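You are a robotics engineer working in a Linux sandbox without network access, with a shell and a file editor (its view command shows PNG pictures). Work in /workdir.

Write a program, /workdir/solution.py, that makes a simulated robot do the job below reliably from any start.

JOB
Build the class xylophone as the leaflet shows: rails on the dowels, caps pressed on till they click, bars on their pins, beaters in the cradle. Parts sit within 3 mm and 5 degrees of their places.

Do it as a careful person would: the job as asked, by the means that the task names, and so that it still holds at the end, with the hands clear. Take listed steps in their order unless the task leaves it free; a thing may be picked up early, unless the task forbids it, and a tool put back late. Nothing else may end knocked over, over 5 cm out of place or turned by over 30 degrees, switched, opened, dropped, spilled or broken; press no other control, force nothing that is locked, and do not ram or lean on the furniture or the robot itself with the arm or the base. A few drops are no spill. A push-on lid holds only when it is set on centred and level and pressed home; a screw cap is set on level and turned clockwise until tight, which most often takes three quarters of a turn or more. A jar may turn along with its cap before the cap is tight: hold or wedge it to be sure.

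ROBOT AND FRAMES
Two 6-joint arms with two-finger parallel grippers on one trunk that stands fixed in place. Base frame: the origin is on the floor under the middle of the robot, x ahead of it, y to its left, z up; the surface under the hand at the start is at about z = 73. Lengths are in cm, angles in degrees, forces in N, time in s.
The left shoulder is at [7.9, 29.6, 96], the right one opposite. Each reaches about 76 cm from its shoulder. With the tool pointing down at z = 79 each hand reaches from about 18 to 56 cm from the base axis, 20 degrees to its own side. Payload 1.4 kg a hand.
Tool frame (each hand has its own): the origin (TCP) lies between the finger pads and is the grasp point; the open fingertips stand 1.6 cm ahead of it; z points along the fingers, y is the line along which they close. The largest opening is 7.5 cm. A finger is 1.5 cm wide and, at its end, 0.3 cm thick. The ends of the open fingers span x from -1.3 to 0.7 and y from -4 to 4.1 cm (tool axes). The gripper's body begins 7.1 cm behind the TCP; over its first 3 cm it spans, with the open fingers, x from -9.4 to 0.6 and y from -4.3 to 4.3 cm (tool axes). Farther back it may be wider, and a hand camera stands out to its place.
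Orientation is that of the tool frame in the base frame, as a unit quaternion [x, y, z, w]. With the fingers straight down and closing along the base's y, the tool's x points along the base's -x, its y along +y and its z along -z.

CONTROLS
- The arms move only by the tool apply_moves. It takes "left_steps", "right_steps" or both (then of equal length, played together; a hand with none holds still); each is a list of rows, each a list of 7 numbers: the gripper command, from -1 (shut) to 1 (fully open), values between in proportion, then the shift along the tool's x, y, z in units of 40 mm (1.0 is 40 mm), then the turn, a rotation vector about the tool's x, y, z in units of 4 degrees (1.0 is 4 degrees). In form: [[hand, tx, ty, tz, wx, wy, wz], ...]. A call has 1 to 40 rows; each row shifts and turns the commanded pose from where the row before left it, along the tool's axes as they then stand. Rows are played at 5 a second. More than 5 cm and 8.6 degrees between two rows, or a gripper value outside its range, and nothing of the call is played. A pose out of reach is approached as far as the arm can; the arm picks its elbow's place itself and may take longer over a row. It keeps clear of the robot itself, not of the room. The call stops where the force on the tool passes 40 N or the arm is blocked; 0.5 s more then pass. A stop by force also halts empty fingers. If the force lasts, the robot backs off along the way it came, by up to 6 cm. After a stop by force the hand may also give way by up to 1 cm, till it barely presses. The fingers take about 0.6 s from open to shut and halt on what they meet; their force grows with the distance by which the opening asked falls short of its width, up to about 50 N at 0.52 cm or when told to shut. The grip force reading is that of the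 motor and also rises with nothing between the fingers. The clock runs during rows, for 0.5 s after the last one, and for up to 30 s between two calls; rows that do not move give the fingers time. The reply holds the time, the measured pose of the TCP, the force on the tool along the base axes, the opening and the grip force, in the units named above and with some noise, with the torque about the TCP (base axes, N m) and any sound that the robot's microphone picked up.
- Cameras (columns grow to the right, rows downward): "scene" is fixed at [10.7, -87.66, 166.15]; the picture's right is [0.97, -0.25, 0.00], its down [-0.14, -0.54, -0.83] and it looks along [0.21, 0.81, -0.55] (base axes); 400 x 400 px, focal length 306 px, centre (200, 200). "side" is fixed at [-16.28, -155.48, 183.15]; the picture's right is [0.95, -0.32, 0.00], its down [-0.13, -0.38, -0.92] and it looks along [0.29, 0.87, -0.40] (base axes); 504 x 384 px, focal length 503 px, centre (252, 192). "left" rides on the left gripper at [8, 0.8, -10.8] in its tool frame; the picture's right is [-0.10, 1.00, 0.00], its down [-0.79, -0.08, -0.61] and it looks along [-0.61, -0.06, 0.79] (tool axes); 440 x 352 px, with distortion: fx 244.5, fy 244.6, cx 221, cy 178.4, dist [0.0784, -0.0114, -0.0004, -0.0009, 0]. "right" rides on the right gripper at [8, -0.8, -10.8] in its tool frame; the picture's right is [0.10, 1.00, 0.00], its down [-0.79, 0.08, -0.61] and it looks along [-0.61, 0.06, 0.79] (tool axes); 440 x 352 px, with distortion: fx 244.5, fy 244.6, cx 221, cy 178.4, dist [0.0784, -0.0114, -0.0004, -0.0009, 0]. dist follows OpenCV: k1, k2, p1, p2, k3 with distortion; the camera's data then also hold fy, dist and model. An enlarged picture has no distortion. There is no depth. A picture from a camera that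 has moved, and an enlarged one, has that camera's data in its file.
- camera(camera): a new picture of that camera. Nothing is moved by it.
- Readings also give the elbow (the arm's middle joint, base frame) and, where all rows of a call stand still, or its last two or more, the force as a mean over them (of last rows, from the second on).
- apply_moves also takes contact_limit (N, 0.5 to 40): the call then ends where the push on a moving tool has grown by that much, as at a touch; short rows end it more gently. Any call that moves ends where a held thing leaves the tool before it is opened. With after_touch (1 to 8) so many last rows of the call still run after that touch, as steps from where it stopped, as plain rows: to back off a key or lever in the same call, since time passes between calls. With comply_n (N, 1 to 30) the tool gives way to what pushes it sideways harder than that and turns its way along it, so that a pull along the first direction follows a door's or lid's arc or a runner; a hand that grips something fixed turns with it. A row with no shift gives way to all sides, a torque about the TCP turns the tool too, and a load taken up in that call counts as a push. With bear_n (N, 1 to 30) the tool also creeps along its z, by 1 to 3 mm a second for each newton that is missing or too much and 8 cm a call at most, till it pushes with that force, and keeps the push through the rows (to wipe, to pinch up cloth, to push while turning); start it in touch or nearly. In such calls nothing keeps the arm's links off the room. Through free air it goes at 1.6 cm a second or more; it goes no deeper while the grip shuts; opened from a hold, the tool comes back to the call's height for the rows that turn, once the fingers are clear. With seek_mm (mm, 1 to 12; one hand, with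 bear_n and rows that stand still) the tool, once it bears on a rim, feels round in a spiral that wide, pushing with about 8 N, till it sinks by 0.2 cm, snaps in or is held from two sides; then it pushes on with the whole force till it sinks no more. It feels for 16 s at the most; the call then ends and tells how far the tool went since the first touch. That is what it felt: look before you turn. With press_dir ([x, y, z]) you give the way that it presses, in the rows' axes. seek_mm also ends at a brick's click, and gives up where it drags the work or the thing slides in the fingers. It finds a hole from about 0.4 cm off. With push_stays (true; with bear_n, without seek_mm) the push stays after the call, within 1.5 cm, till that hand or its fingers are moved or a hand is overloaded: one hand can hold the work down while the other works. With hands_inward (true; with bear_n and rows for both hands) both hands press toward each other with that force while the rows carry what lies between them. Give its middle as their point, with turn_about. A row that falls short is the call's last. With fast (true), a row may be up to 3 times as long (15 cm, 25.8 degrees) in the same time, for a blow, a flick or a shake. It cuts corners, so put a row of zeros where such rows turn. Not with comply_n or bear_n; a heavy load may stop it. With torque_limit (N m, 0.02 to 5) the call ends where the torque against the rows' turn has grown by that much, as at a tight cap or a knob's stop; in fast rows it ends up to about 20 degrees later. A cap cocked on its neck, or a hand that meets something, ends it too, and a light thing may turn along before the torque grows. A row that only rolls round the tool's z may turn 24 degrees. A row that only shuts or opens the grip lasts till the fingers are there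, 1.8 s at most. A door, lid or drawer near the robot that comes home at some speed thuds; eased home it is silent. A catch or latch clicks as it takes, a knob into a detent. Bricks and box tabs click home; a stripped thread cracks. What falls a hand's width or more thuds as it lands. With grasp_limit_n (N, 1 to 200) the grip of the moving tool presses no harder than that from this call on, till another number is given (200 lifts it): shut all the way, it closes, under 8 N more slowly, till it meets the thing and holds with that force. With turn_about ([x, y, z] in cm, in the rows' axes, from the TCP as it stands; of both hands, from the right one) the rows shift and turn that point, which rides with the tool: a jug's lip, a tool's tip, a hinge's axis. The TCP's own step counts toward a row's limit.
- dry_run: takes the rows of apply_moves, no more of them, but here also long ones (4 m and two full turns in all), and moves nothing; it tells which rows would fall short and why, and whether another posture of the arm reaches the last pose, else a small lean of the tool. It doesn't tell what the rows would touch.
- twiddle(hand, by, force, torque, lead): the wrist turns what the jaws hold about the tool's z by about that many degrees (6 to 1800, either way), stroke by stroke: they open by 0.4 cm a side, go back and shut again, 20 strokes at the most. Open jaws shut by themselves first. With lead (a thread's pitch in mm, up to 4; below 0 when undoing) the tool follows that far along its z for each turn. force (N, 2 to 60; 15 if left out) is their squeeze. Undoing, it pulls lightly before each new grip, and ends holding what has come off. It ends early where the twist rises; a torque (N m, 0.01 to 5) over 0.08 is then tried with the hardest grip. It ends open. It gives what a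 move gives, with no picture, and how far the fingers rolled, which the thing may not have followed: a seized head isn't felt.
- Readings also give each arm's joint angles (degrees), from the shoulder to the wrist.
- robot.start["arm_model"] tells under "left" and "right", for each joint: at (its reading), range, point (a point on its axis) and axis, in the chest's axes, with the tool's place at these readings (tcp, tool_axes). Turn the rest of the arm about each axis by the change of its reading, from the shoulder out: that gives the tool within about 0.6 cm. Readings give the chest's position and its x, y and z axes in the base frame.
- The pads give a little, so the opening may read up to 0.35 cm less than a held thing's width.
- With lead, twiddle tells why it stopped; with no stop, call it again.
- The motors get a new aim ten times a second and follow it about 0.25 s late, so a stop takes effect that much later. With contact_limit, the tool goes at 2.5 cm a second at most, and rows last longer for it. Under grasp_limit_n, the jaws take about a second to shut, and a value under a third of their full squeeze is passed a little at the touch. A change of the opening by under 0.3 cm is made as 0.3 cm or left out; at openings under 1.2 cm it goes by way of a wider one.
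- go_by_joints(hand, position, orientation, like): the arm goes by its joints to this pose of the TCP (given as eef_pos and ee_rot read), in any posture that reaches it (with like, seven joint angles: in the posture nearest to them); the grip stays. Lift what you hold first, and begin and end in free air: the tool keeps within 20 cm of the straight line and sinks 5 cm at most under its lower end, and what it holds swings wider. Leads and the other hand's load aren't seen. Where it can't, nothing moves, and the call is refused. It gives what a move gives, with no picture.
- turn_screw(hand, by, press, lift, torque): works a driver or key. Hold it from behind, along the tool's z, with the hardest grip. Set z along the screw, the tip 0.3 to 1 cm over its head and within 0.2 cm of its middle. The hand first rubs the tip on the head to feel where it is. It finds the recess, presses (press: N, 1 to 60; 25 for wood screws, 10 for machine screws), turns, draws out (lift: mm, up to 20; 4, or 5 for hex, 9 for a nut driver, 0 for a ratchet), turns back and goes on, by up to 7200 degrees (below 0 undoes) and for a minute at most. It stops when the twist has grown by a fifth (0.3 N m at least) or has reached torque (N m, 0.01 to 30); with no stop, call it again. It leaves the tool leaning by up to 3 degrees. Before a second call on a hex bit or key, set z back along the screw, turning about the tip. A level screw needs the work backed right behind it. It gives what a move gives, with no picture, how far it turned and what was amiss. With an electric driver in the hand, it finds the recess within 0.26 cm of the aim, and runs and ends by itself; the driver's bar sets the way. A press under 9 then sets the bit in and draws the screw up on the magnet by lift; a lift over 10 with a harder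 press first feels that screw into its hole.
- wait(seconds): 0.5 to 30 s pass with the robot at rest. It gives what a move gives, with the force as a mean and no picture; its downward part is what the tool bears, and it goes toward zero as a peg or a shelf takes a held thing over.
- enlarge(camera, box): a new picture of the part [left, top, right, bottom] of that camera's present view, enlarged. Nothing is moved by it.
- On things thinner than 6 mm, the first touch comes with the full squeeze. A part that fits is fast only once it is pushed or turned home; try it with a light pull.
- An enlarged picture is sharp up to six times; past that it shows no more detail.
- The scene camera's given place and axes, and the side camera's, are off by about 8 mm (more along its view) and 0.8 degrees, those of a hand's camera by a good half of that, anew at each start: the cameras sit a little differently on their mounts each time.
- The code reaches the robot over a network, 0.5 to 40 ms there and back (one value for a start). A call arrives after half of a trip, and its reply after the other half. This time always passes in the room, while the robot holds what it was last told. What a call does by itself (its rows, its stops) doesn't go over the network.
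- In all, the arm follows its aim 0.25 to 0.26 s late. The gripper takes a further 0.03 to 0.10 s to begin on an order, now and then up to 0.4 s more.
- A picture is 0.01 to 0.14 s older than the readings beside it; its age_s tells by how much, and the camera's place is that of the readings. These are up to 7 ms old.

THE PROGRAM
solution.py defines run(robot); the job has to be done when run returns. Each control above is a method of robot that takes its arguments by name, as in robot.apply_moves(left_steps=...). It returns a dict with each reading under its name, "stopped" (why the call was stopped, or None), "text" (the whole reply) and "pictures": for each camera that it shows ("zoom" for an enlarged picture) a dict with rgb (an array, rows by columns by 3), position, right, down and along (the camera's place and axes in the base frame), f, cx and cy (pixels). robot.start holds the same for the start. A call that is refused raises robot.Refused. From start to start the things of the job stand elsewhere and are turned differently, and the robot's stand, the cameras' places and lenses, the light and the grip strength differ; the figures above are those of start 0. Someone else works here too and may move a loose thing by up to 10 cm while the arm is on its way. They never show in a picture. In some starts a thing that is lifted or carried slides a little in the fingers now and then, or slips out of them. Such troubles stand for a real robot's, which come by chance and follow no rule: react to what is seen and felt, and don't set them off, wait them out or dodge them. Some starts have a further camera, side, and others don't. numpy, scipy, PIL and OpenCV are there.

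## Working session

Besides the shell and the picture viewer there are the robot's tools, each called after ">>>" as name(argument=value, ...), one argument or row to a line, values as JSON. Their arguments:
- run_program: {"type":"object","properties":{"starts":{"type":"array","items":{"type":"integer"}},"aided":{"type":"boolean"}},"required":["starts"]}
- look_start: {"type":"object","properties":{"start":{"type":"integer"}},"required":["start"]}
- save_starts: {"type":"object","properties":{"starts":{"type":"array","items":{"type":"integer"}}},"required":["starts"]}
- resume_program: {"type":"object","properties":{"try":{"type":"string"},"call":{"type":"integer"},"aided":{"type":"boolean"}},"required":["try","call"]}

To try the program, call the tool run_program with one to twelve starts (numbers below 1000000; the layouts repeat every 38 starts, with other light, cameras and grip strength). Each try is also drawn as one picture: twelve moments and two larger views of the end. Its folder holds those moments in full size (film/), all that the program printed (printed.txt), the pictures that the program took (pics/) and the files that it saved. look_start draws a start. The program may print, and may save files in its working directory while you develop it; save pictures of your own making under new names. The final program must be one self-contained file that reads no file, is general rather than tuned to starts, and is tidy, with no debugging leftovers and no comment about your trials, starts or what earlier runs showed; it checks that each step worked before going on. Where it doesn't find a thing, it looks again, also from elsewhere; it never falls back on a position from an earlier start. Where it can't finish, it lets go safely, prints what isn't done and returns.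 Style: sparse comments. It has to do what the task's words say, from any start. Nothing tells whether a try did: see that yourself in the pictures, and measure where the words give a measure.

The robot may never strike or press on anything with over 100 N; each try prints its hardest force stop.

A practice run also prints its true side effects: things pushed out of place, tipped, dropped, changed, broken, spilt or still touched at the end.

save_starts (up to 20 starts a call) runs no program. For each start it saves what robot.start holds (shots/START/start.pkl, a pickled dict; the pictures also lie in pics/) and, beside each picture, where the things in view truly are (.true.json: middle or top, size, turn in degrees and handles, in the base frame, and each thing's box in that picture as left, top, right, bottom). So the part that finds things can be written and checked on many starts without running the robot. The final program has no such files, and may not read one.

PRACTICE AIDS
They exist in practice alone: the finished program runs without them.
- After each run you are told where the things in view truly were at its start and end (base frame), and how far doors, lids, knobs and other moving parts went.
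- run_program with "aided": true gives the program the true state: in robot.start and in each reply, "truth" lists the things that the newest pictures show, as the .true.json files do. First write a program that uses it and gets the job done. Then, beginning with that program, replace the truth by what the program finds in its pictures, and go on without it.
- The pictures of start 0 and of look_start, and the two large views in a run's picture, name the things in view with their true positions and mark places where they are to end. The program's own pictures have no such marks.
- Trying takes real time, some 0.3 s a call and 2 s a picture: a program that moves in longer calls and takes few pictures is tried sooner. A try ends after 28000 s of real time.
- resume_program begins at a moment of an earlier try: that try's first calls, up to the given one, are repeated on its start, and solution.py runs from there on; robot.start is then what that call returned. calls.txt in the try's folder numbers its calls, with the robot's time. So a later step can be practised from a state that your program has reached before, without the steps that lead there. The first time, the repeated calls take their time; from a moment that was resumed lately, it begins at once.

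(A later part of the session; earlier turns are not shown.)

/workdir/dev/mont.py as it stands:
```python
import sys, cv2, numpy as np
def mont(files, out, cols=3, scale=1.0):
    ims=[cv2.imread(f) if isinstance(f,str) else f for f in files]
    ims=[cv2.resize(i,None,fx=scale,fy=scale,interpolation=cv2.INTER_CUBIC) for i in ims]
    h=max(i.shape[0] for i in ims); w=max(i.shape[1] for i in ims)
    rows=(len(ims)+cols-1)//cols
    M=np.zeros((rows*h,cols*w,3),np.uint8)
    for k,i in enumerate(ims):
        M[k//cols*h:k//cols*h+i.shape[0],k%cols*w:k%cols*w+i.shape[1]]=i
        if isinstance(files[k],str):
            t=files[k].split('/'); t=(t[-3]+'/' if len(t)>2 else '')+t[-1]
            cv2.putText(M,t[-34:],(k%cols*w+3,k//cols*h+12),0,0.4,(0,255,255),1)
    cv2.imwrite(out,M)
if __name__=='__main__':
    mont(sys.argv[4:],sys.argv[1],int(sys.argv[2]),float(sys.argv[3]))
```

```bash
cd /workdir; ls dev runs shots/0 shots/0/pics; cat dev/fake.py; cat dev/load.py; cat dev/truth.py; head -c 5000 tmp/truth.txt
```

```text
dev:
base0.py
base1.py
build.py
dbg.py
ed.py
fake.py
geom.py
kin.py
load.py
mont.py
plot.py
sv.py
t1.py
t10.py
t11.py
t12.py
t13.py
t14.py
t15.py
t16.py
t17.py
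t18.py
t19.py
t2.py
t20.py
t21.py
t22.py
t23.py
t24.py
t25.py
t26.py
t27.py
t28.py
t29.py
t3.py
t30.py
t4.py
t5.py
t6.py
t7.py
t8.py
t9.py
truth.py
util.py
x1.py
x2.py
x3.py
x4.py
x5.py

runs:
003_start1
004_start0
005_start10
006_start10
007_start0
008_start39
008_start44
008_start47
009_start39
009_start44
009_start47
010_start44
011_start39
011_start44
011_start47
012_start44
012_start47
013_start44
013_start47
014_start44
014_start47
015_start44
015_start47
016_start44
016_start47
017_start44
017_start47
018_start44
018_start47
019_start44
019_start47
020_start47

shots/0:
pics
start.pkl

shots/0/pics:
000_left.json
000_left.png
000_left.true.json
000_right.json
000_right.png
000_right.true.json
000_scene.json
000_scene.png
000_scene.true.json
000_side.json
000_side.png
000_side.true.json
from load import *
import time
from truth import truth
def kit_from(G,Ts):
    globals().update({k:v for k,v in G.items() if not k.startswith('__')})
    kit=Kit();b=[t for t in Ts if 'beater' in t['name']]
    kit.T=flat(round((b[0]['centre'][0]-.95-3.9)/5)*5+3.9,round(np.mean([t['centre'][1] for t in b])),74.2)
    for t in Ts:
        n,c,yaw=t['name'],t['centre'],t['yaw']*DEG
        kind=n.split()[0] if n.endswith('bar') else n.split()[-1]
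        p=next((p for p in kit.parts if p.kind==kind and p.T is None),None)
        if p is None: continue
        z=74.2 if t['foot_top_z'][0]>73.6 else 73.
        p.T=flat(c[0]-.85,c[1],c[2]) if kind=='beater' else flat(c[0],c[1],z,yaw+(kind in BARS)*90*DEG)
    return kit
class Rob:
    Refused=Exception
    def go_by_joints(s,**k): raise Exception
    def __init__(s,k): s.start=pickle.load(open(f'/workdir/shots/{k}/start.pkl','rb'))
if __name__=='__main__':
  load(globals(),'f')
  for k in map(int,sys.argv[1:]):
    kit=kit_from(globals(),truth(k));r=Rob(k);arms=[Arm(r,h) for h in('left','right')];t0=time.time();out=[]
    for kind,place in kit.steps():
        ps=[p for p in kit.parts if p.kind==kind and p.place is None and p.T is not None]
        if not ps: out.append(kind+'?');continue
        tg=kit.T@place@ps[0].turns
        for it in range(4):
            ms=[(plan(kit,arms,p,tg),p) for p in ps];ms=[m for m in ms if m[0]]
            if not ms: out.append(kind+' FAIL');ps[0].T=tg[0];ps[0].place=place;break
            m,p=min(ms,key=lambda m:m[0].cost);T=m.target@m.grip
            a=m.arm
            try:
                a.q=a.cal.joints(tool([27,46*a.side,96]));route(kit,a,shifted(p.T@m.grip,Z*HOVER))
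                a.q=a.cal.joints(shifted(p.T@m.grip,Z*HOVER));a.holds=p;a.grip=m.grip;a.gap=a.opening=p.width
                route(kit,a,shifted(T,Z*(p.guide+2)));e=''
            except Trouble: e='NOWAY'
            a.holds=None
            out.append('%s:%s%d/%.1f%s'%(kind[:3],m.arm.hand[0],np.arcsin(-T[2,0])/DEG,m.cost,e));p.T=m.target
            if np.abs(tg-m.target).max((1,2)).min()<1e-6: p.place=place;break
            out[-1]+='>'
    print(k,kit.T[:2,3],'%.0fs'%(time.time()-t0),' '.join(out))
from util import *
import glob
def source(upto='z'):
    return ''.join(open(f).read() for f in sorted(glob.glob('/workdir/src/*.py')) if f.split('/')[-1][0]<=upto)
def load(g,upto='z'):
    open('/workdir/tmp/all_%s.py'%upto,'w').write(source(upto))
    n=g['__name__'];exec(compile(source(upto),'/workdir/tmp/all_%s.py'%upto,'exec'),g)
import json
def truth(s):
    T={}
    for c in ['scene','right','left','side']:
        try: d=json.load(open(f'/workdir/shots/{s}/pics/000_{c}.true.json'))
        except: continue
        for t in d['things']:
            T[(t['name'],tuple(t.get('centre',t.get('top',[]))))]=t
    return list(T.values())
if __name__=='__main__':
  import pickle
  for s in range(38):
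    T=truth(s)
    d=pickle.load(open(f'/workdir/shots/{s}/start.pkl','rb'))
    print('==',s,list(d['pictures']),d['left_eef_pos'],d['right_eef_pos'],d['chest position'])
    for key in ['board','box','rail','bar','beater','cap']:
        print('  ',key,' '.join((t['name'][:3] if key=='bar' else '')+'(%.1f %.1f %.1f|%d%s)'%(*t['centre'],t['yaw'],'' if t['tilt']==0 else ' T%d'%t['tilt']) for t in T if t['name'].endswith(key)))
    o=[t for t in T if not any(t['name'].endswith(k) for k in ['board','box','rail','bar','beater','cap'])]
    if o: print('   other',o)
== 0 ['scene', 'right', 'left', 'side'] [32.17, 23.03, 102.34] [25.61, -9.22, 99.97] [0.01, 0.0, 95.99]
   board 
   box 
   rail (22.5 14.3 75.6|98 T20) (29.3 -1.0 75.7|-90)
   bar red(46.7 -26.6 74.7|-90) ora(46.7 29.5 74.7|-90) yel(46.7 -36.4 74.7|-90) gre(46.7 19.7 74.7|-90) tea(46.7 -21.7 74.7|-90) blu(47.9 33.9 74.7|93) pur(46.7 -31.5 74.7|-90) pin(45.1 24.3 74.7|84)
   beater (44.9 39.2 76.1|91 T90) (44.8 -41.2 76.1|91 T90)
   cap (30.7 23.9 75.0|81) (29.4 27.0 75.0|-72) (28.0 -26.1 75.0|169) (33.0 -37.4 75.0|25)
== 1 ['scene', 'right', 'left', 'side'] [27.25, 44.87, 96.23] [29.48, -15.55, 101.68] [0.02, 0.0, 96.01]
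   board (49.6 -11.0 74.8|-90)
   box 
   rail (35.3 -11.0 75.7|-90) (39.3 -11.0 75.7|-90)
   bar red(56.7 -36.6 74.7|-90) ora(56.7 19.5 74.7|-90) yel(56.7 -46.4 74.7|-90) gre(37.6 21.4 74.7|91) tea(56.7 -31.7 74.7|-90) blu(56.7 24.4 74.7|-90) pur(40.9 -42.2 74.7|-31) pin(56.7 14.6 74.7|-90)
   beater (54.9 29.2 76.1|90 T90) (54.8 -51.2 76.1|90 T90)
   cap (45.1 25.3 75.0|-124) (34.5 10.5 75.0|-150) (31.4 -27.6 73.8|-102)
== 2 ['scene', 'right', 'left', 'side'] [35.05, 18.22, 96.52] [31.04, -11.97, 96.48] [0.01, 0.02, 96.02]
   board 
   box 
   rail (35.3 -1.0 75.7|-90) (39.3 -1.0 75.7|-90)
   bar red(56.7 -26.6 74.7|-90) ora(51.3 28.8 74.7|89) yel(56.7 -36.4 74.7|-90) gre(56.7 19.7 74.7|-90) tea(60.3 -22.4 74.7|91) blu(56.7 34.4 74.7|-90) pur(56.7 -31.5 74.7|-90) pin(50.9 23.8 74.7|-86)
   beater (54.9 39.2 76.1|91 T90) (54.8 -41.2 76.1|91 T90)
   cap (37.2 19.8 75.0|145) (42.4 24.8 75.0|105) (44.4 -35.1 75.0|-9) (47.5 -32.0 75.0|-96)
== 3 ['scene', 'right', 'left', 'side'] [30.44, 13.46, 98.54] [30.82, -12.68, 96.55] [-0.01, -0.01, 96.01]
   board 
   box 
   rail (25.3 -6.0 75.7|-90) (29.3 -6.0 75.7|-90)
   bar red(38.3 -30.6 74.7|90) ora(46.7 24.5 74.7|-90) yel(47.1 -39.3 74.7|-110) gre(46.7 14.7 74.7|-90) tea(46.7 -26.7 74.7|-90) blu(46.7 29.4 74.7|-90) pur(30.7 -41.3 74.7|-6) pin(46.7 19.6 74.7|-90)
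   beater (44.9 34.2 76.1|91 T90) (44.8 -46.2 76.1|91 T90)
   cap (29.1 27.0 75.0|144) (37.7 29.4 75.0|-103) (25.7 -30.7 75.0|47) (34.7 -38.6 75.0|-180)
== 4 ['scene', 'right', 'left', 'side'] [27.2, 3.3, 98.55] [34.21, -19.66, 96.48] [0.0, -0.0, 96.02]
   board (39.6 -11.0 74.8|-90)
   box (43.9 -11.0 77.3|-90)
   rail (25.3 -11.0 75.7|-90) (29.5 -6.5 75.7|-91)
   bar red(46.7 -36.6 74.7|-90) ora(37.4 18.6 74.7|91) yel(51.1 -46.4 74.7|-91) gre(46.7 9.7 74.7|-90) tea(46.7 -31.7 74.7|-90) blu(46.7 24.4 74.7|-90) pur(29.8 -42.2 74.7|-111) pin(46.7 14.6 74.7|-90)
   beater (44.9 29.2 76.1|91 T90) (44.8 -51.2 76.1|91 T90)
   cap (24.7 15.4 75.0|-40) (36.9 25.6 75.0|-146)
== 5 ['scene', 'right', 'left', 'side'] [29.6, 26.27, 101.27] [26.75, -5.67, 96.43] [-0.01, 0.0, 95.99]
   board 
   box 
   rail (25.3 4.0 75.7|-90) (29.3 4.0 75.7|-90)
   bar red(46.7 -21.6 74.7|-90) ora(46.7 34.5 74.7|-90) yel(46.7 -31.4 74.7|-90) gre(46.7 24.7 74.7|-90) tea(41.8 -16.2 74.7|-93) blu(46.7 39.4 74.7|-90) pur(46.7 -26.5 74.7|-90) pin(26.6 35.1 74.7|-96)
   beater (44.9 44.2 76.1|91 T90) (44.8 -36.2 76.1|91 T90)
   cap (37.1 30.8 75.0|127) (32.1 42.8 75.0|-178) (29.2 -30.6 75.0|-4) (34.4 -27.3 75.0|-3)
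== 6 ['scene', 'right', 'left', 'side'] [32.81, 21.89, 99.58] [26.93, -3.86, 96.52] [0.0, -0.01, 96.0]
   board (39.6 4.0 74.8|-90)
   box 
   rail (25.3 4.0 75.7|-90) (29.3 4.0 75.7|-90)
   bar red(46.7 -21.6 74.7|-90) ora(46.7 34.5 74.7|-90) yel(46.7 -31.4 74.7|-90) gre(46.7 24.7 74.7|-90) tea(46.7 -16.7 74.7|-90) blu(46.7 39.4 74.7|-90) pur(46.7 -26.5 74.7|-90) pin(46.7 29.6 74.7|-90)
   beater (44.9 44.2 76.1|91 T90) (44.8 -36.2 76.1|91 T90)
   cap (29.7 26.1 75.0|5) (23.4 -16.3 75.0|7) (33.6 -30.4 75.0|11)
== 7 ['scene', 'right', 'left', 'side'] [27.05, 45.15, 101.61] [33.93, -19.4, 96.44] [-0.0, 0.01, 95.99]
   board 
   box 
   rail (35.3 -6.0 75.7|-90) (39.3 -6.0 75.7|-90)
   bar red(56.7 -31.6 74.7|-90) ora(56.7 24.5 74.7|-90) yel(56.7 -41.4 74.7|-90) gre(56.7 14.7 74.7|-90) tea(58.4 -27.2 74.7|-87) blu(56.7 29.4 74.7|-90) pur(56.7 -36.5 74.7|-90) pin(56.7 19.6 74.7|-90)
   beater (54.9 34.2 76.1|91 T90) (54.8 -46.2 76.1|91 T90)
   cap (41.4 19.3 75.0|-45) (36.9 20.1 75.0|-86) (32.2 -21.6 73.8|-80) (40.8 -41.4 75.0|67)
== 8 ['scene', 'right', 'left', 'side'] [29.39, 15.98, 98.95] [26.74, -6.05, 96.49] [-0.0, 0.01, 96.01]
   board 
   box 
   rail (25.3 -1.0 75.7|-90) (29.3 -1.0 75.7|-90)
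   bar red(46.7 -26.6 74.7|-90) ora(46.7 29.5 74.7|-90) yel(46.7 -36.4 74.7|-90) gre(46.7 19.7 74.7|-90) tea(46.7 -21.7 74.7|-90) blu(46.7 34.4 74.7|-90) pur(46.7 -31.5 74.7|-90) pin(29.0 23.1 74.7|-30)
   beater (44.9 39.2 76.1|91 T90) (44.9 -41.2 76.1|91 T90)
   cap (30.3 35.2 75.0|80) (21.5 6.4 73.8|99) (22.2 -18.6 73.8|75) (28.8 -27.0 75.0|66)
== 9 ['scene', 'right', 'left', 'side'] [30.89, 13.14, 96.44] [34.91, -18.65, 96.45] [0.0, 0.0, 96.0]
   board 
   box 
   rail (30.3 -6.0 75.7|-90) (34.3 -6.0 75.7|-90)
   bar red(51.7 -31.6 74.7|-90) ora(51.7 24.5 74.7|-90) yel(51.7 -41.4 74.7|-90) gre(51.7 14.7 74.7|-90) 
```

```bash
cd /workdir; python3 dev/mont.py tmp/m.png 2 1.6 start0/pics/000_scene.png start0/pics/000_side.png start0/pics/000_left.png start0/pics/000_right.png; tail -c +5000 tmp/truth.txt | grep -v "board\|box" | cut -c1-260 | head -c 16000
```

```text
 tea(51.7 -26.7 74.7|-90) blu(51.7 29.4 74.7|-90) pur(51.7 -36.5 74.7|-90) pin(51.7 19.6 74.7|-90)
   beater (49.9 34.2 76.1|91 T90) (49.8 -46.2 76.1|91 T90)
   cap (41.6 29.9 75.0|-52) (42.4 20.0 75.0|-72) (40.4 -34.6 75.0|-43) (35.0 -41.8 75.0|180)
== 10 ['scene', 'right', 'left', 'side'] [34.82, 19.1, 96.45] [30.9, -12.36, 99.95] [-0.0, -0.02, 95.97]
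   rail (20.3 -1.0 75.7|-90) (24.3 -1.0 75.7|-90)
   bar red(41.7 -26.6 74.7|-90) ora(41.7 29.5 74.7|-90) yel(41.7 -36.4 74.7|-90) gre(41.7 19.7 74.7|-90) tea(41.7 -21.7 74.7|-90) blu(41.7 34.4 74.7|-90) pur(41.7 -31.5 74.7|-90) pin(41.7 24.6 74.7|-90)
   beater (39.9 39.2 76.1|91 T90) (39.8 -41.2 76.1|91 T90)
   cap (30.3 33.5 75.0|170) (31.0 -36.8 75.0|-164)
== 11 ['scene', 'right', 'left', 'side'] [30.95, 12.3, 96.45] [30.22, -13.99, 96.45] [-0.03, -0.01, 96.01]
   rail (30.3 -1.0 75.7|-90) (34.3 -1.0 75.7|-90)
   bar red(51.7 -26.6 74.7|-90) ora(51.7 29.5 74.7|-90) yel(51.7 -36.4 74.7|-90) gre(51.7 19.7 74.7|-90) tea(51.7 -21.7 74.7|-90) blu(51.7 34.4 74.7|-90) pur(51.7 -31.5 74.7|-90) pin(39.0 23.3 74.7|165)
   beater (49.9 39.2 76.1|91 T90) (49.8 -41.2 76.1|91 T90)
   cap (27.2 -3.1 73.8|-178) (33.1 32.9 75.0|3) (35.8 -31.8 75.0|87) (28.5 -25.9 75.0|-168)
== 12 ['scene', 'right', 'left', 'side'] [32.24, 23.03, 96.45] [31.95, -10.11, 96.46] [0.01, 0.01, 96.02]
   rail (25.3 -1.0 75.7|-90) (29.1 13.9 75.7|-89)
   bar red(46.7 -26.6 74.7|-90) ora(46.7 29.5 74.7|-90) yel(46.7 -36.4 74.7|-90) gre(46.7 19.7 74.7|-90) tea(46.7 -21.7 74.7|-90) blu(46.7 34.4 74.7|-90) pur(32.1 -32.0 74.7|-95) pin(46.7 24.6 74.7|-90)
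   beater (44.9 39.2 76.1|91 T90) (44.8 -41.2 76.1|91 T90)
   cap (31.9 37.5 75.0|-96) (31.5 -27.0 75.0|-114)
== 13 ['scene', 'right', 'left', 'side'] [26.87, 4.65, 96.57] [30.79, -24.68, 99.8] [-0.01, -0.0, 95.99]
   rail (19.7 -16.4 73.4|-90 T135) (27.5 -5.0 75.7|-95)
   bar red(46.7 -36.6 74.7|-90) ora(46.7 19.5 74.7|-90) yel(46.7 -46.4 74.7|-90) gre(46.7 9.7 74.7|-90) tea(30.2 -44.4 74.7|89) blu(46.7 24.4 74.7|-90) pur(46.7 -41.5 74.7|-90) pin(46.7 14.6 74.7|-90)
   beater (44.9 29.2 76.1|91 T90) (44.8 -51.2 76.1|91 T90)
   cap (32.1 20.6 75.0|-45) (31.2 24.5 75.0|10) (29.0 -31.5 75.0|54) (29.5 -35.7 75.0|66)
== 14 ['scene', 'right', 'left', 'side'] [31.97, 9.32, 96.52] [30.91, -12.6, 96.48] [-0.0, -0.01, 96.0]
   rail (35.3 -6.0 75.7|-90) (39.3 -6.0 75.7|-90)
   bar red(56.1 -32.3 74.7|85) ora(56.7 24.5 74.7|-90) yel(56.7 -41.4 74.7|-90) gre(56.7 14.7 74.7|-90) tea(56.7 -26.7 74.7|-90) blu(56.7 29.4 74.7|-90) pur(37.2 -36.9 74.7|19) pin(56.7 19.6 74.7|-90)
   beater (54.9 34.2 76.1|91 T90) (54.8 -46.2 76.1|91 T90)
   cap (46.0 15.3 75.0|109) (39.2 23.6 75.0|115) (44.4 -37.9 75.0|-35) (64.3 -50.2 73.8|153)
== 15 ['scene', 'right', 'left', 'side'] [31.23, 12.27, 96.43] [31.4, -11.44, 96.43] [0.0, 0.01, 96.0]
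   rail (30.3 -6.0 75.7|-90) (34.3 -6.0 75.7|-90)
   bar red(51.7 -31.6 74.7|-90) ora(51.7 24.5 74.7|-90) yel(51.7 -41.4 74.7|-90) gre(54.7 14.8 74.7|-88) tea(51.7 -26.7 74.7|-90) blu(38.8 23.3 74.7|5) pur(51.7 -36.5 74.7|-90) pin(58.3 28.7 74.7|-88)
   beater (49.9 34.2 76.1|91 T90) (49.8 -46.2 76.1|91 T90)
   cap (33.6 14.4 75.0|-132) (41.5 14.0 75.0|145) (35.7 -42.5 75.0|-158) (41.1 -25.7 75.0|-167)
== 16 ['scene', 'right', 'left', 'side'] [27.82, 43.86, 100.82] [24.42, -48.35, 96.22] [0.01, -0.0, 96.01]
   rail (33.7 -17.3 75.7|-91) (39.3 -11.0 75.7|-90)
   bar red(56.7 -36.6 74.7|-90) ora(34.5 15.7 74.7|179) yel(56.7 -46.4 74.7|-90) gre(56.7 9.7 74.7|-90) tea(56.7 -31.7 74.7|-90) blu(56.7 24.4 74.7|-90) pur(56.7 -41.5 74.7|-90) pin(54.5 16.3 74.7|87)
   beater (54.9 29.2 76.1|90 T90) (54.8 -51.2 76.1|90 T90)
   cap (45.7 18.6 75.0|143) (33.7 -36.7 75.0|-23)
== 17 ['scene', 'right', 'left', 'side'] [29.91, 39.99, 96.23] [28.34, -27.33, 96.38] [-0.0, 0.0, 96.0]
   rail (30.3 -16.0 75.7|-90) (34.3 -16.0 75.7|-90)
   bar red(51.7 -41.6 74.7|-90) ora(35.7 15.7 74.7|111) yel(51.7 -51.4 74.7|-90) gre(51.7 4.7 74.7|-90) tea(51.7 -36.7 74.7|-90) blu(57.4 18.9 74.7|-91) pur(51.7 -46.5 74.7|-90) pin(51.7 9.6 74.7|-90)
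   beater (49.9 24.2 76.1|91 T90) (49.8 -56.2 76.1|91 T90)
   cap (26.5 -32.9 73.8|-82) (34.9 -41.8 75.0|-91)
== 18 ['scene', 'right', 'left', 'side'] [30.37, 13.62, 96.49] [30.57, -13.01, 96.43] [0.03, 0.0, 95.99]
   rail (29.5 3.4 75.7|-85) (34.3 -6.0 75.7|-90)
   bar red(51.7 -31.6 74.7|-90) ora(49.1 24.0 74.7|94) yel(51.7 -41.4 74.7|-90) gre(51.7 14.7 74.7|-90) tea(34.4 -33.8 74.7|-85) blu(57.3 29.6 74.7|83) pur(59.0 -36.4 74.7|100) pin(51.7 19.6 74.7|-90)
   beater (49.9 34.2 76.1|91 T90) (49.8 -46.2 76.1|91 T90)
   cap (37.8 24.1 75.0|122) (38.9 30.6 75.0|113) (33.0 -27.4 75.0|-56) (57.0 -50.1 73.8|30)
== 19 ['scene', 'right', 'left', 'side'] [27.8, 44.16, 102.03] [24.21, -47.83, 99.67] [0.0, 0.02, 95.98]
   rail (35.3 -11.0 75.7|-90) (39.3 -11.0 75.7|-90)
   bar red(56.7 -36.6 74.7|-90) ora(56.7 19.5 74.7|-90) yel(56.7 -46.4 74.7|-90) gre(56.7 9.7 74.7|-90) tea(56.7 -31.7 74.7|-90) blu(56.7 24.4 74.7|-90) pur(56.7 -41.5 74.7|-90) pin(56.7 14.6 74.7|-90)
   beater (54.9 29.2 76.1|91 T90) (54.8 -51.2 76.1|91 T90)
   cap (47.7 24.2 75.0|164) (37.8 20.9 75.0|-88) (44.4 -46.6 75.0|142) (67.9 -42.2 73.8|140 T88)
== 20 ['scene', 'right', 'left', 'side'] [34.23, 19.62, 96.5] [31.7, -9.26, 96.55] [-0.0, 0.01, 96.02]
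   rail (25.3 -1.0 75.7|-90) (29.3 -1.0 75.7|-90)
   bar red(46.7 -26.6 74.7|-90) ora(26.5 29.8 74.7|23) yel(46.7 -36.4 74.7|-90) gre(46.7 19.7 74.7|-90) tea(46.7 -21.7 74.7|-90) blu(46.7 34.4 74.7|-90) pur(25.6 -28.7 74.7|-146) pin(42.5 26.7 74.7|74)
   beater (44.9 39.2 76.1|91 T90) (44.9 -41.2 76.1|91 T90)
   cap (33.7 34.7 75.0|-178) (32.2 -20.3 75.0|-60) (49.5 -32.8 75.0|-155)
== 21 ['scene', 'right', 'left', 'side'] [27.21, 3.39, 96.5] [31.07, -24.21, 99.64] [-0.0, -0.03, 95.99]
   rail (25.3 -16.0 75.7|-90) (29.3 -16.0 75.7|-90)
   bar red(46.7 -41.6 74.7|-90) ora(46.7 14.5 74.7|-90) yel(50.2 -45.7 74.7|89) gre(46.7 4.7 74.7|-90) tea(46.7 -36.7 74.7|-90) blu(43.8 19.2 74.7|-98) pur(26.9 -46.6 74.7|41) pin(31.2 20.5 74.7|5)
   beater (44.9 24.2 76.1|90 T90) (44.8 -56.2 76.1|90 T90)
   cap (26.3 14.4 75.0|-156) (22.1 -6.8 73.8|126) (39.9 -45.6 75.0|125) (52.6 -59.9 73.8|-85)
== 22 ['scene', 'right', 'left', 'side'] [31.39, 11.8, 96.44] [30.93, -12.25, 96.43] [0.01, -0.01, 96.01]
   rail (30.3 -6.0 75.7|-90) (34.3 -6.0 75.7|-90)
   bar red(51.7 -31.6 74.7|-90) ora(51.7 24.5 74.7|-90) yel(51.7 -41.4 74.7|-90) gre(51.7 14.7 74.7|-90) tea(51.7 -26.7 74.7|-90) blu(51.7 29.4 74.7|-90) pur(51.7 -36.5 74.7|-90) pin(33.5 25.5 74.7|-94)
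   beater (49.9 34.2 76.1|91 T90) (49.8 -46.2 76.1|91 T90)
   cap (45.1 18.0 75.0|92) (31.1 13.6 75.0|149) (34.8 -38.1 75.0|50) (29.2 -26.1 75.0|-71)
== 23 ['scene', 'right', 'left', 'side'] [31.58, 10.58, 96.47] [32.48, -22.49, 96.47] [-0.01, 0.01, 95.99]
   rail (30.3 -11.0 75.7|-90) (34.3 -11.0 75.7|-90)
   bar red(51.7 -36.6 74.7|-90) ora(51.7 19.5 74.7|-90) yel(51.7 -46.4 74.7|-90) gre(51.7 9.7 74.7|-90) tea(34.0 -35.7 74.7|61) blu(51.7 24.4 74.7|-90) pur(51.7 -41.5 74.7|-90) pin(51.7 14.6 74.7|-90)
   beater (49.9 29.2 76.1|91 T90) (49.8 -51.2 76.1|91 T90)
   cap (32.9 22.7 75.0|-91) (29.2 15.7 75.0|-163) (35.1 -47.8 75.0|-68) (38.4 -45.3 75.0|179)
== 24 ['scene', 'right', 'left', 'side'] [21.7, 51.14, 96.24] [29.52, -40.56, 96.12] [-0.02, -0.01, 96.0]
   rail (30.3 4.0 75.7|-90) (26.3 -7.4 74.5|88)
   bar red(51.7 -21.6 74.7|-90) ora(35.8 41.0 74.7|-8) yel(51.7 -31.4 74.7|-90) gre(51.7 24.7 74.7|-90) tea(51.7 -16.7 74.7|-90) blu(51.7 39.4 74.7|-90) pur(51.7 -26.5 74.7|-90) pin(58.5 29.3 74.7|-88)
   beater (49.9 44.2 76.1|91 T90) (49.8 -36.2 76.1|91 T90)
   cap (35.2 -28.5 75.0|-91) (33.9 -17.9 75.0|109)
   other [{'name': 'black power lead', 'centre': [66.1, -34.2, 73.3], 'corners': [[64.5, -40.8, 73.2], [67.7, -41.3, 73.2], [68.2, -25.6, 73.6], [64.0, -25.6, 73.6]], 'top_z': 73.6}, {'name': 'black power plug', 'centre': [64.0, -23.0, 73.6], 'size': [1.2, 1.2
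== 25 ['scene', 'right', 'left', 'side'] [31.83, 23.56, 99.95] [28.15, -42.96, 96.31] [0.0, 0.0, 96.01]
   rail (30.3 4.0 75.7|-90) (34.3 4.0 75.7|-90)
   bar red(51.7 -21.6 74.7|-90) ora(51.7 34.5 74.7|-90) yel(51.7 -31.4 74.7|-90) gre(51.7 24.7 74.7|-90) tea(32.6 -26.2 74.7|-27) blu(36.5 34.9 74.7|-178) pur(51.7 -26.5 74.7|-90) pin(51.7 29.6 74.7|-90)
   beater (49.9 44.2 76.1|90 T90) (49.8 -36.2 76.1|90 T90)
   cap (34.1 22.9 75.0|-82) (26.2 22.0 73.8|102) (40.7 -31.1 75.0|10) (41.8 -26.0 75.0|48)
== 26 ['scene', 'right', 'left', 'side'] [27.41, 0.98, 96.54] [29.77, -26.01, 96.46] [-0.0, -0.01, 95.99]
   rail (25.3 -16.0 75.7|-90) (29.3 -16.0 75.7|-90)
   bar red(46.7 -41.6 74.7|-90) ora(46.7 14.5 74.7|-90) yel(40.2 -51.8 74.7|91) gre(46.7 4.7 74.7|-90) tea(25.4 -42.7 74.7|24) blu(46.7 19.4 74.7|-90) pur(46.7 -46.5 74.7|-90) pin(52.9 9.1 74.7|-85)
   beater (44.9 24.2 76.1|91 T90) (44.8 -56.2 76.1|91 T90)
   cap (34.5 12.7 75.0|125) (21.6 -13.8 73.8|112) (36.6 -46.4 75.0|-139)
== 27 ['scene', 'right', 'left', 'side'] [29.94, 15.11, 102.61] [34.84, -18.45, 96.46] [0.01, -0.0, 96.0]
   rail (35.3 -6.0 75.7|-90) (39.3 -6.0 75.7|-90)
   bar red(49.3 -32.3 74.7|-90) ora(56.7 24.5 74.7|-90) yel(56.7 -41.4 74.7|-90) gre(56.7 14.7 74.7|-90) tea(56.7 -26.7 74.7|-90) blu(38.3 27.0 74.7|-116) pur(53.6 -37.0 74.7|85) pin(56.7 19.6 74.7|-90)
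   beater (54.9 34.2 76.1|91 T90) (54.8 -46.2 76.1|91 T90)
   cap (46.9 17.0 75.0|-103) (70.0 18.5 73.8|118 T88) (45.4 -42.4 75.0|53) (33.9 -32.0 75.0|71)
== 28 ['scene', 'right', 'left', 'side'] [29.69, 40.37, 96.19] [21.16, -51.06, 96.31] [-0.01, -0.01, 95.98]
   rail (24.7 -8.9 75.7|89) (29.3 -16.0 75.7|-90)
   bar red(46.7 -41.6 74.7|-90) ora(29.5 18.8 74.7|-85) yel(46.7 -51.4 74.7|-90) gre(46.7 4.7 74.7|-90) tea(46.7 -36.7 74.7|-90) blu(48.9 28.5 73.5|-88) pur(46.7 -46.5 74.7|-90) pin(46.7 9.6 74.7|-90)
   beater (44.9 24.2 76.1|91 T90) (44.8 -56.2 76.1|91 T90)
   cap (36.1 -47.9 75.0|11) (29.4 -39.6 75.0|-34)
   other [{'name': 'purple patch lead', 'centre': [61.1, 23.0, 73.3], 'corners': [[59.0, 16.2, 73.6], [63.2, 16.2, 73.6], [62.5, 28.5, 73.2], [59.2, 28.3, 73.2]], 'top_z': 73.7}, {'name': 'black power plug', 'centre': [59.0, -43.0, 73.6], 'size': [1.2, 1.2, 3.
== 29 ['scene', 'right', 'left', 'side'] [26.67, 5.44, 99.76] [33.02, -21.58, 96.47] [-0.01, 0.0, 96.0]
   rail (22.1 -29.0 75.5|-97 T20) (29.3 -6.0 75.7|-90)
   bar red(46.7 -31.6 74.7|-90) ora(46.7 24.5 74.7|-90) yel(46.7 -41.4 74.7|-90) gre(24.7 20.3 74.7|-14) tea(46.7 -26.7 74.7|-90) blu(46.7 29.4 74.7|-90) pur(46.7 -36.5 74.7|-90) pin(49.5 15.7 74.7|-81)
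   beater (44.9 34.2 76.1|91 T90) (44.8 -46.2 76.1|91 T90)
   cap (31.7 28.4 75.0|-9) (37.9 16.0 75.0|132) (24.7 -9.3 75.0|-12) (29.1 -37.0 75.0|36)
== 30 ['scene', 'right', 'left', 'side'] [29.29, 41.13, 96.23] [33.08, -25.76, 96.4] [0.01, -0.0, 96.01]
   rail (35.3 -11.0 75.7|-90) (39.3 -11.0 75.7|-90)
   bar red(56.7 -36.6 74.7|-90) ora(37.4 17.8 74.7|-54) yel(56.7 -46.4 74.7|-90) gre(56.7 9.7 74.7|-90) tea(37.8 -37.5 74.7|149) blu(56.7 24.4 74.7|-90) pur(56.7 -41.5 74.7|-90) pin(56.7 14.6 74.7|-90)
   beater (54.9 29.2 76.1|90 T90) (54.8 -51.2 76.1|90 T90)
   cap (65.8 21.5 75.0|64) (39.8 -47.1 75.0|-111) (58.7 -55.0 73.8|-117)
== 31 ['scene', 'right', 'left', 'side'] [31.23, 11.65, 98.66] [30.81, -12.61, 96.49] [-0.01, -0.01, 96.0]
   rail (30.3 -6.0 75.7|-90) (34.3 -6.0 75.7|-90)
   bar red(29.1 -32.9 74.7|-20) ora(51.7 24.5 74.7|-90) yel(51.7 -41.4 74.7|-90) gre(36.3 18.0 74.7|-76) tea(51.7 -26.7 74.7|-90) blu(51.7 29.4 74.7|-90) pur(51.7 -36.5 74.7|-90) pin(51.7 19.6 74.7|-90)
   beater (49.9 34.2 76.1|90 T90) (49.8 -46.2 76.1|90 T90)
   cap (38.2 29.9 75.0|159) (37.5 23.7 75.0|142) (40.6 -38.3 75.0|-144) (36.6 -43.1 75.0|-165)
== 32 ['scene', 'right', 'left', 'side'] [30.88, 12.48, 96.5] [29.66, -15.33, 99.89] [0.02, -0.0, 96.0]
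   rail (35.3 -11.0 75.7|-90) (39.3 -11.0 75.7|-90)
   bar red(62.0 -39.6 74.7|-81) ora(56.7 19.5 74.7|-90) yel(56.7 -46.4 74.7|-90) gre(56.7 9.7 74.7|-90) tea(50.7 -31.8 74.7|82) blu(56.7 24.4 74.7|-90) pur(37.9 -44.7 74.7|-62) pin(56.7 14.6 74.7|-90)
   beater (54.9 29.2 76.1|91 T90) (54.8 -51.2 76.1|91 T90)
   cap (41.7 19.8 75.0|71) (34.6 8.4 75.0|-46) (48.9 -41.6 75.0|-12) (37.8 -33.2 75.0|-38)
== 33 ['scene', 'right', 'left', 'side'] [26.44, 45.77, 100.37] [35.06, -18.05, 96.48] [0.01, -0.0, 96.0]
   rail (25.3 -6.0 75.7|-90) (29.3 -6.0 75.7|-90)
   bar red(46.7 -31.6 74.7|-90) ora(46.7 24.5 74.7|-90) yel(46.7 -41.4 74.7|-90) gre(46.7 14.7 74.7|-90) tea(46.7 -26.7 74.7|-90) blu(46.7 29.4 74.7|-90) pur(46.7 -36.5 74.7|-90) pin(46.7 19.6 74.7|-90)
   beater (44.9 34.2 76.1|91 T90) (44.8 -46.2 76.1|91 T90)
   cap (32.3 20.7 75.0|-63) (30.5 -29.1 75.0|13)
== 34 ['scene', 'right', 'left', 'side'] [29.38, 41.52, 96.32] [22.11, -50.0, 101.98] [0.0, -0.01, 96.0]
   rail (34.8 -14.1 75.7|88) (39.3 -16.0 75.7|-90)
   bar red(56.7 -41.6 74.7|-90) ora(56.7 14.5 74.7|-90) yel(56.7 -51.4 74.7|-90) gre(43.0 10.2 74.7|-10) tea(56.7 -36.7 74.7|-90) blu(56.7 19.4 74.7|-90) pur(61.7 -46.2 74.7|-86) pin(56.7 9.6 74.7|-90)
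   beater (54.9 24.2 76.1|91 T90) (54.8 -56.2 76.1|91 T90)
   cap (38.0 13.9 75.0|112) (37.8 -45.0 75.0|23)
== 35 ['scene', 'right', 'left', 'side'] [28.16, 43.36, 96.14] [35.19, -17.76, 96.5] [-0.01, 0.01, 96.0]
   rail (30.3 -11.0 75.7|-90) (34.3 -11.0 75.7|-90)
   bar red(51.7 -36.6 74.7|-90) ora(51.7 19.5 74.7|-90) yel(51.7 -46.4 74.7|-90) gre(51.7 9.7 74.7|-90) tea(51.7 -31.7 74.7|-90) blu(51.7 24.4 74.7|-90) pur(51.7 -41.5 74.7|-90) pin(51.7 14.6 74.7|-90)
   beater (49.9 29.2 76.1|91 T90) (49.8 -51.2 76.1|91 T90)
   cap (39.1 17.5 75.0|139) (33.8 14.0 75.0|-153) (35.3 -41.1 75.0|-5) (61.0 -41.7 75.0|102)
== 36 ['scene', 'right', 'left', 'side'] [30.17, 14.31, 96.46] [25.45, -47.25, 96.21] [-0.02, -0.02, 96.01]
   rail (30.3 -6.0 75.7|-90) (34.3 -6.0 75.7|-90)
   bar red(51.7 -31.6 74.7|-90) ora(51.7 24.5 74.7|-90) yel(51.7 -41.4 74.7|-90) gre(51.7 14.7 74.7|-90) tea(51.7 -26.7 74.7|-90) blu(51.7 29.4 74.7|-90) pur(51.7 -36.5 74.7|-90) pin(31.8 22.9 74.7|166)
   beater (49.9 34.2 76.1|91 T90) (49.8 -46.2 76.1|91 T90)
   cap (33.5 14.2 75.0|69) (49.2 19.7 75.0|18) (34.7 -29.6 75.0|-118) (62.3 -38.4 73.8|57)
== 37 ['scene', 'right', 'left', 'side'] [32.8, 22.16, 99.09] [29.34, -41.33, 96.05] [0.0, -0.0, 96.01]
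   rail (35.3 4.0 75.7|-90) (39.3 4.0 75.7|-90)
   bar red(56.7 -21.6 74.7|-90) ora(56.7 34.5 74.7|-90) yel(56.7 -31.4 74.7|-90) gre(56.7 24.7 74.7|-90) tea(36.0 -25.9 74.7|134) blu(56.7 39.4 74.7|-90) pur(56.7 -26.5 74.7|-90) pin(56.7 29.6 74.7|-90)
   beater (54.9 44.2 76.1|91 T90) (54.8 -36.2 76.1|91 T90)
   cap (48.3 48.4 73.8|-164) (45.7 33.3 75.0|-163) (44.9 -20.2 75.0|-159) (52.1 -16.4 75.0|177)
```

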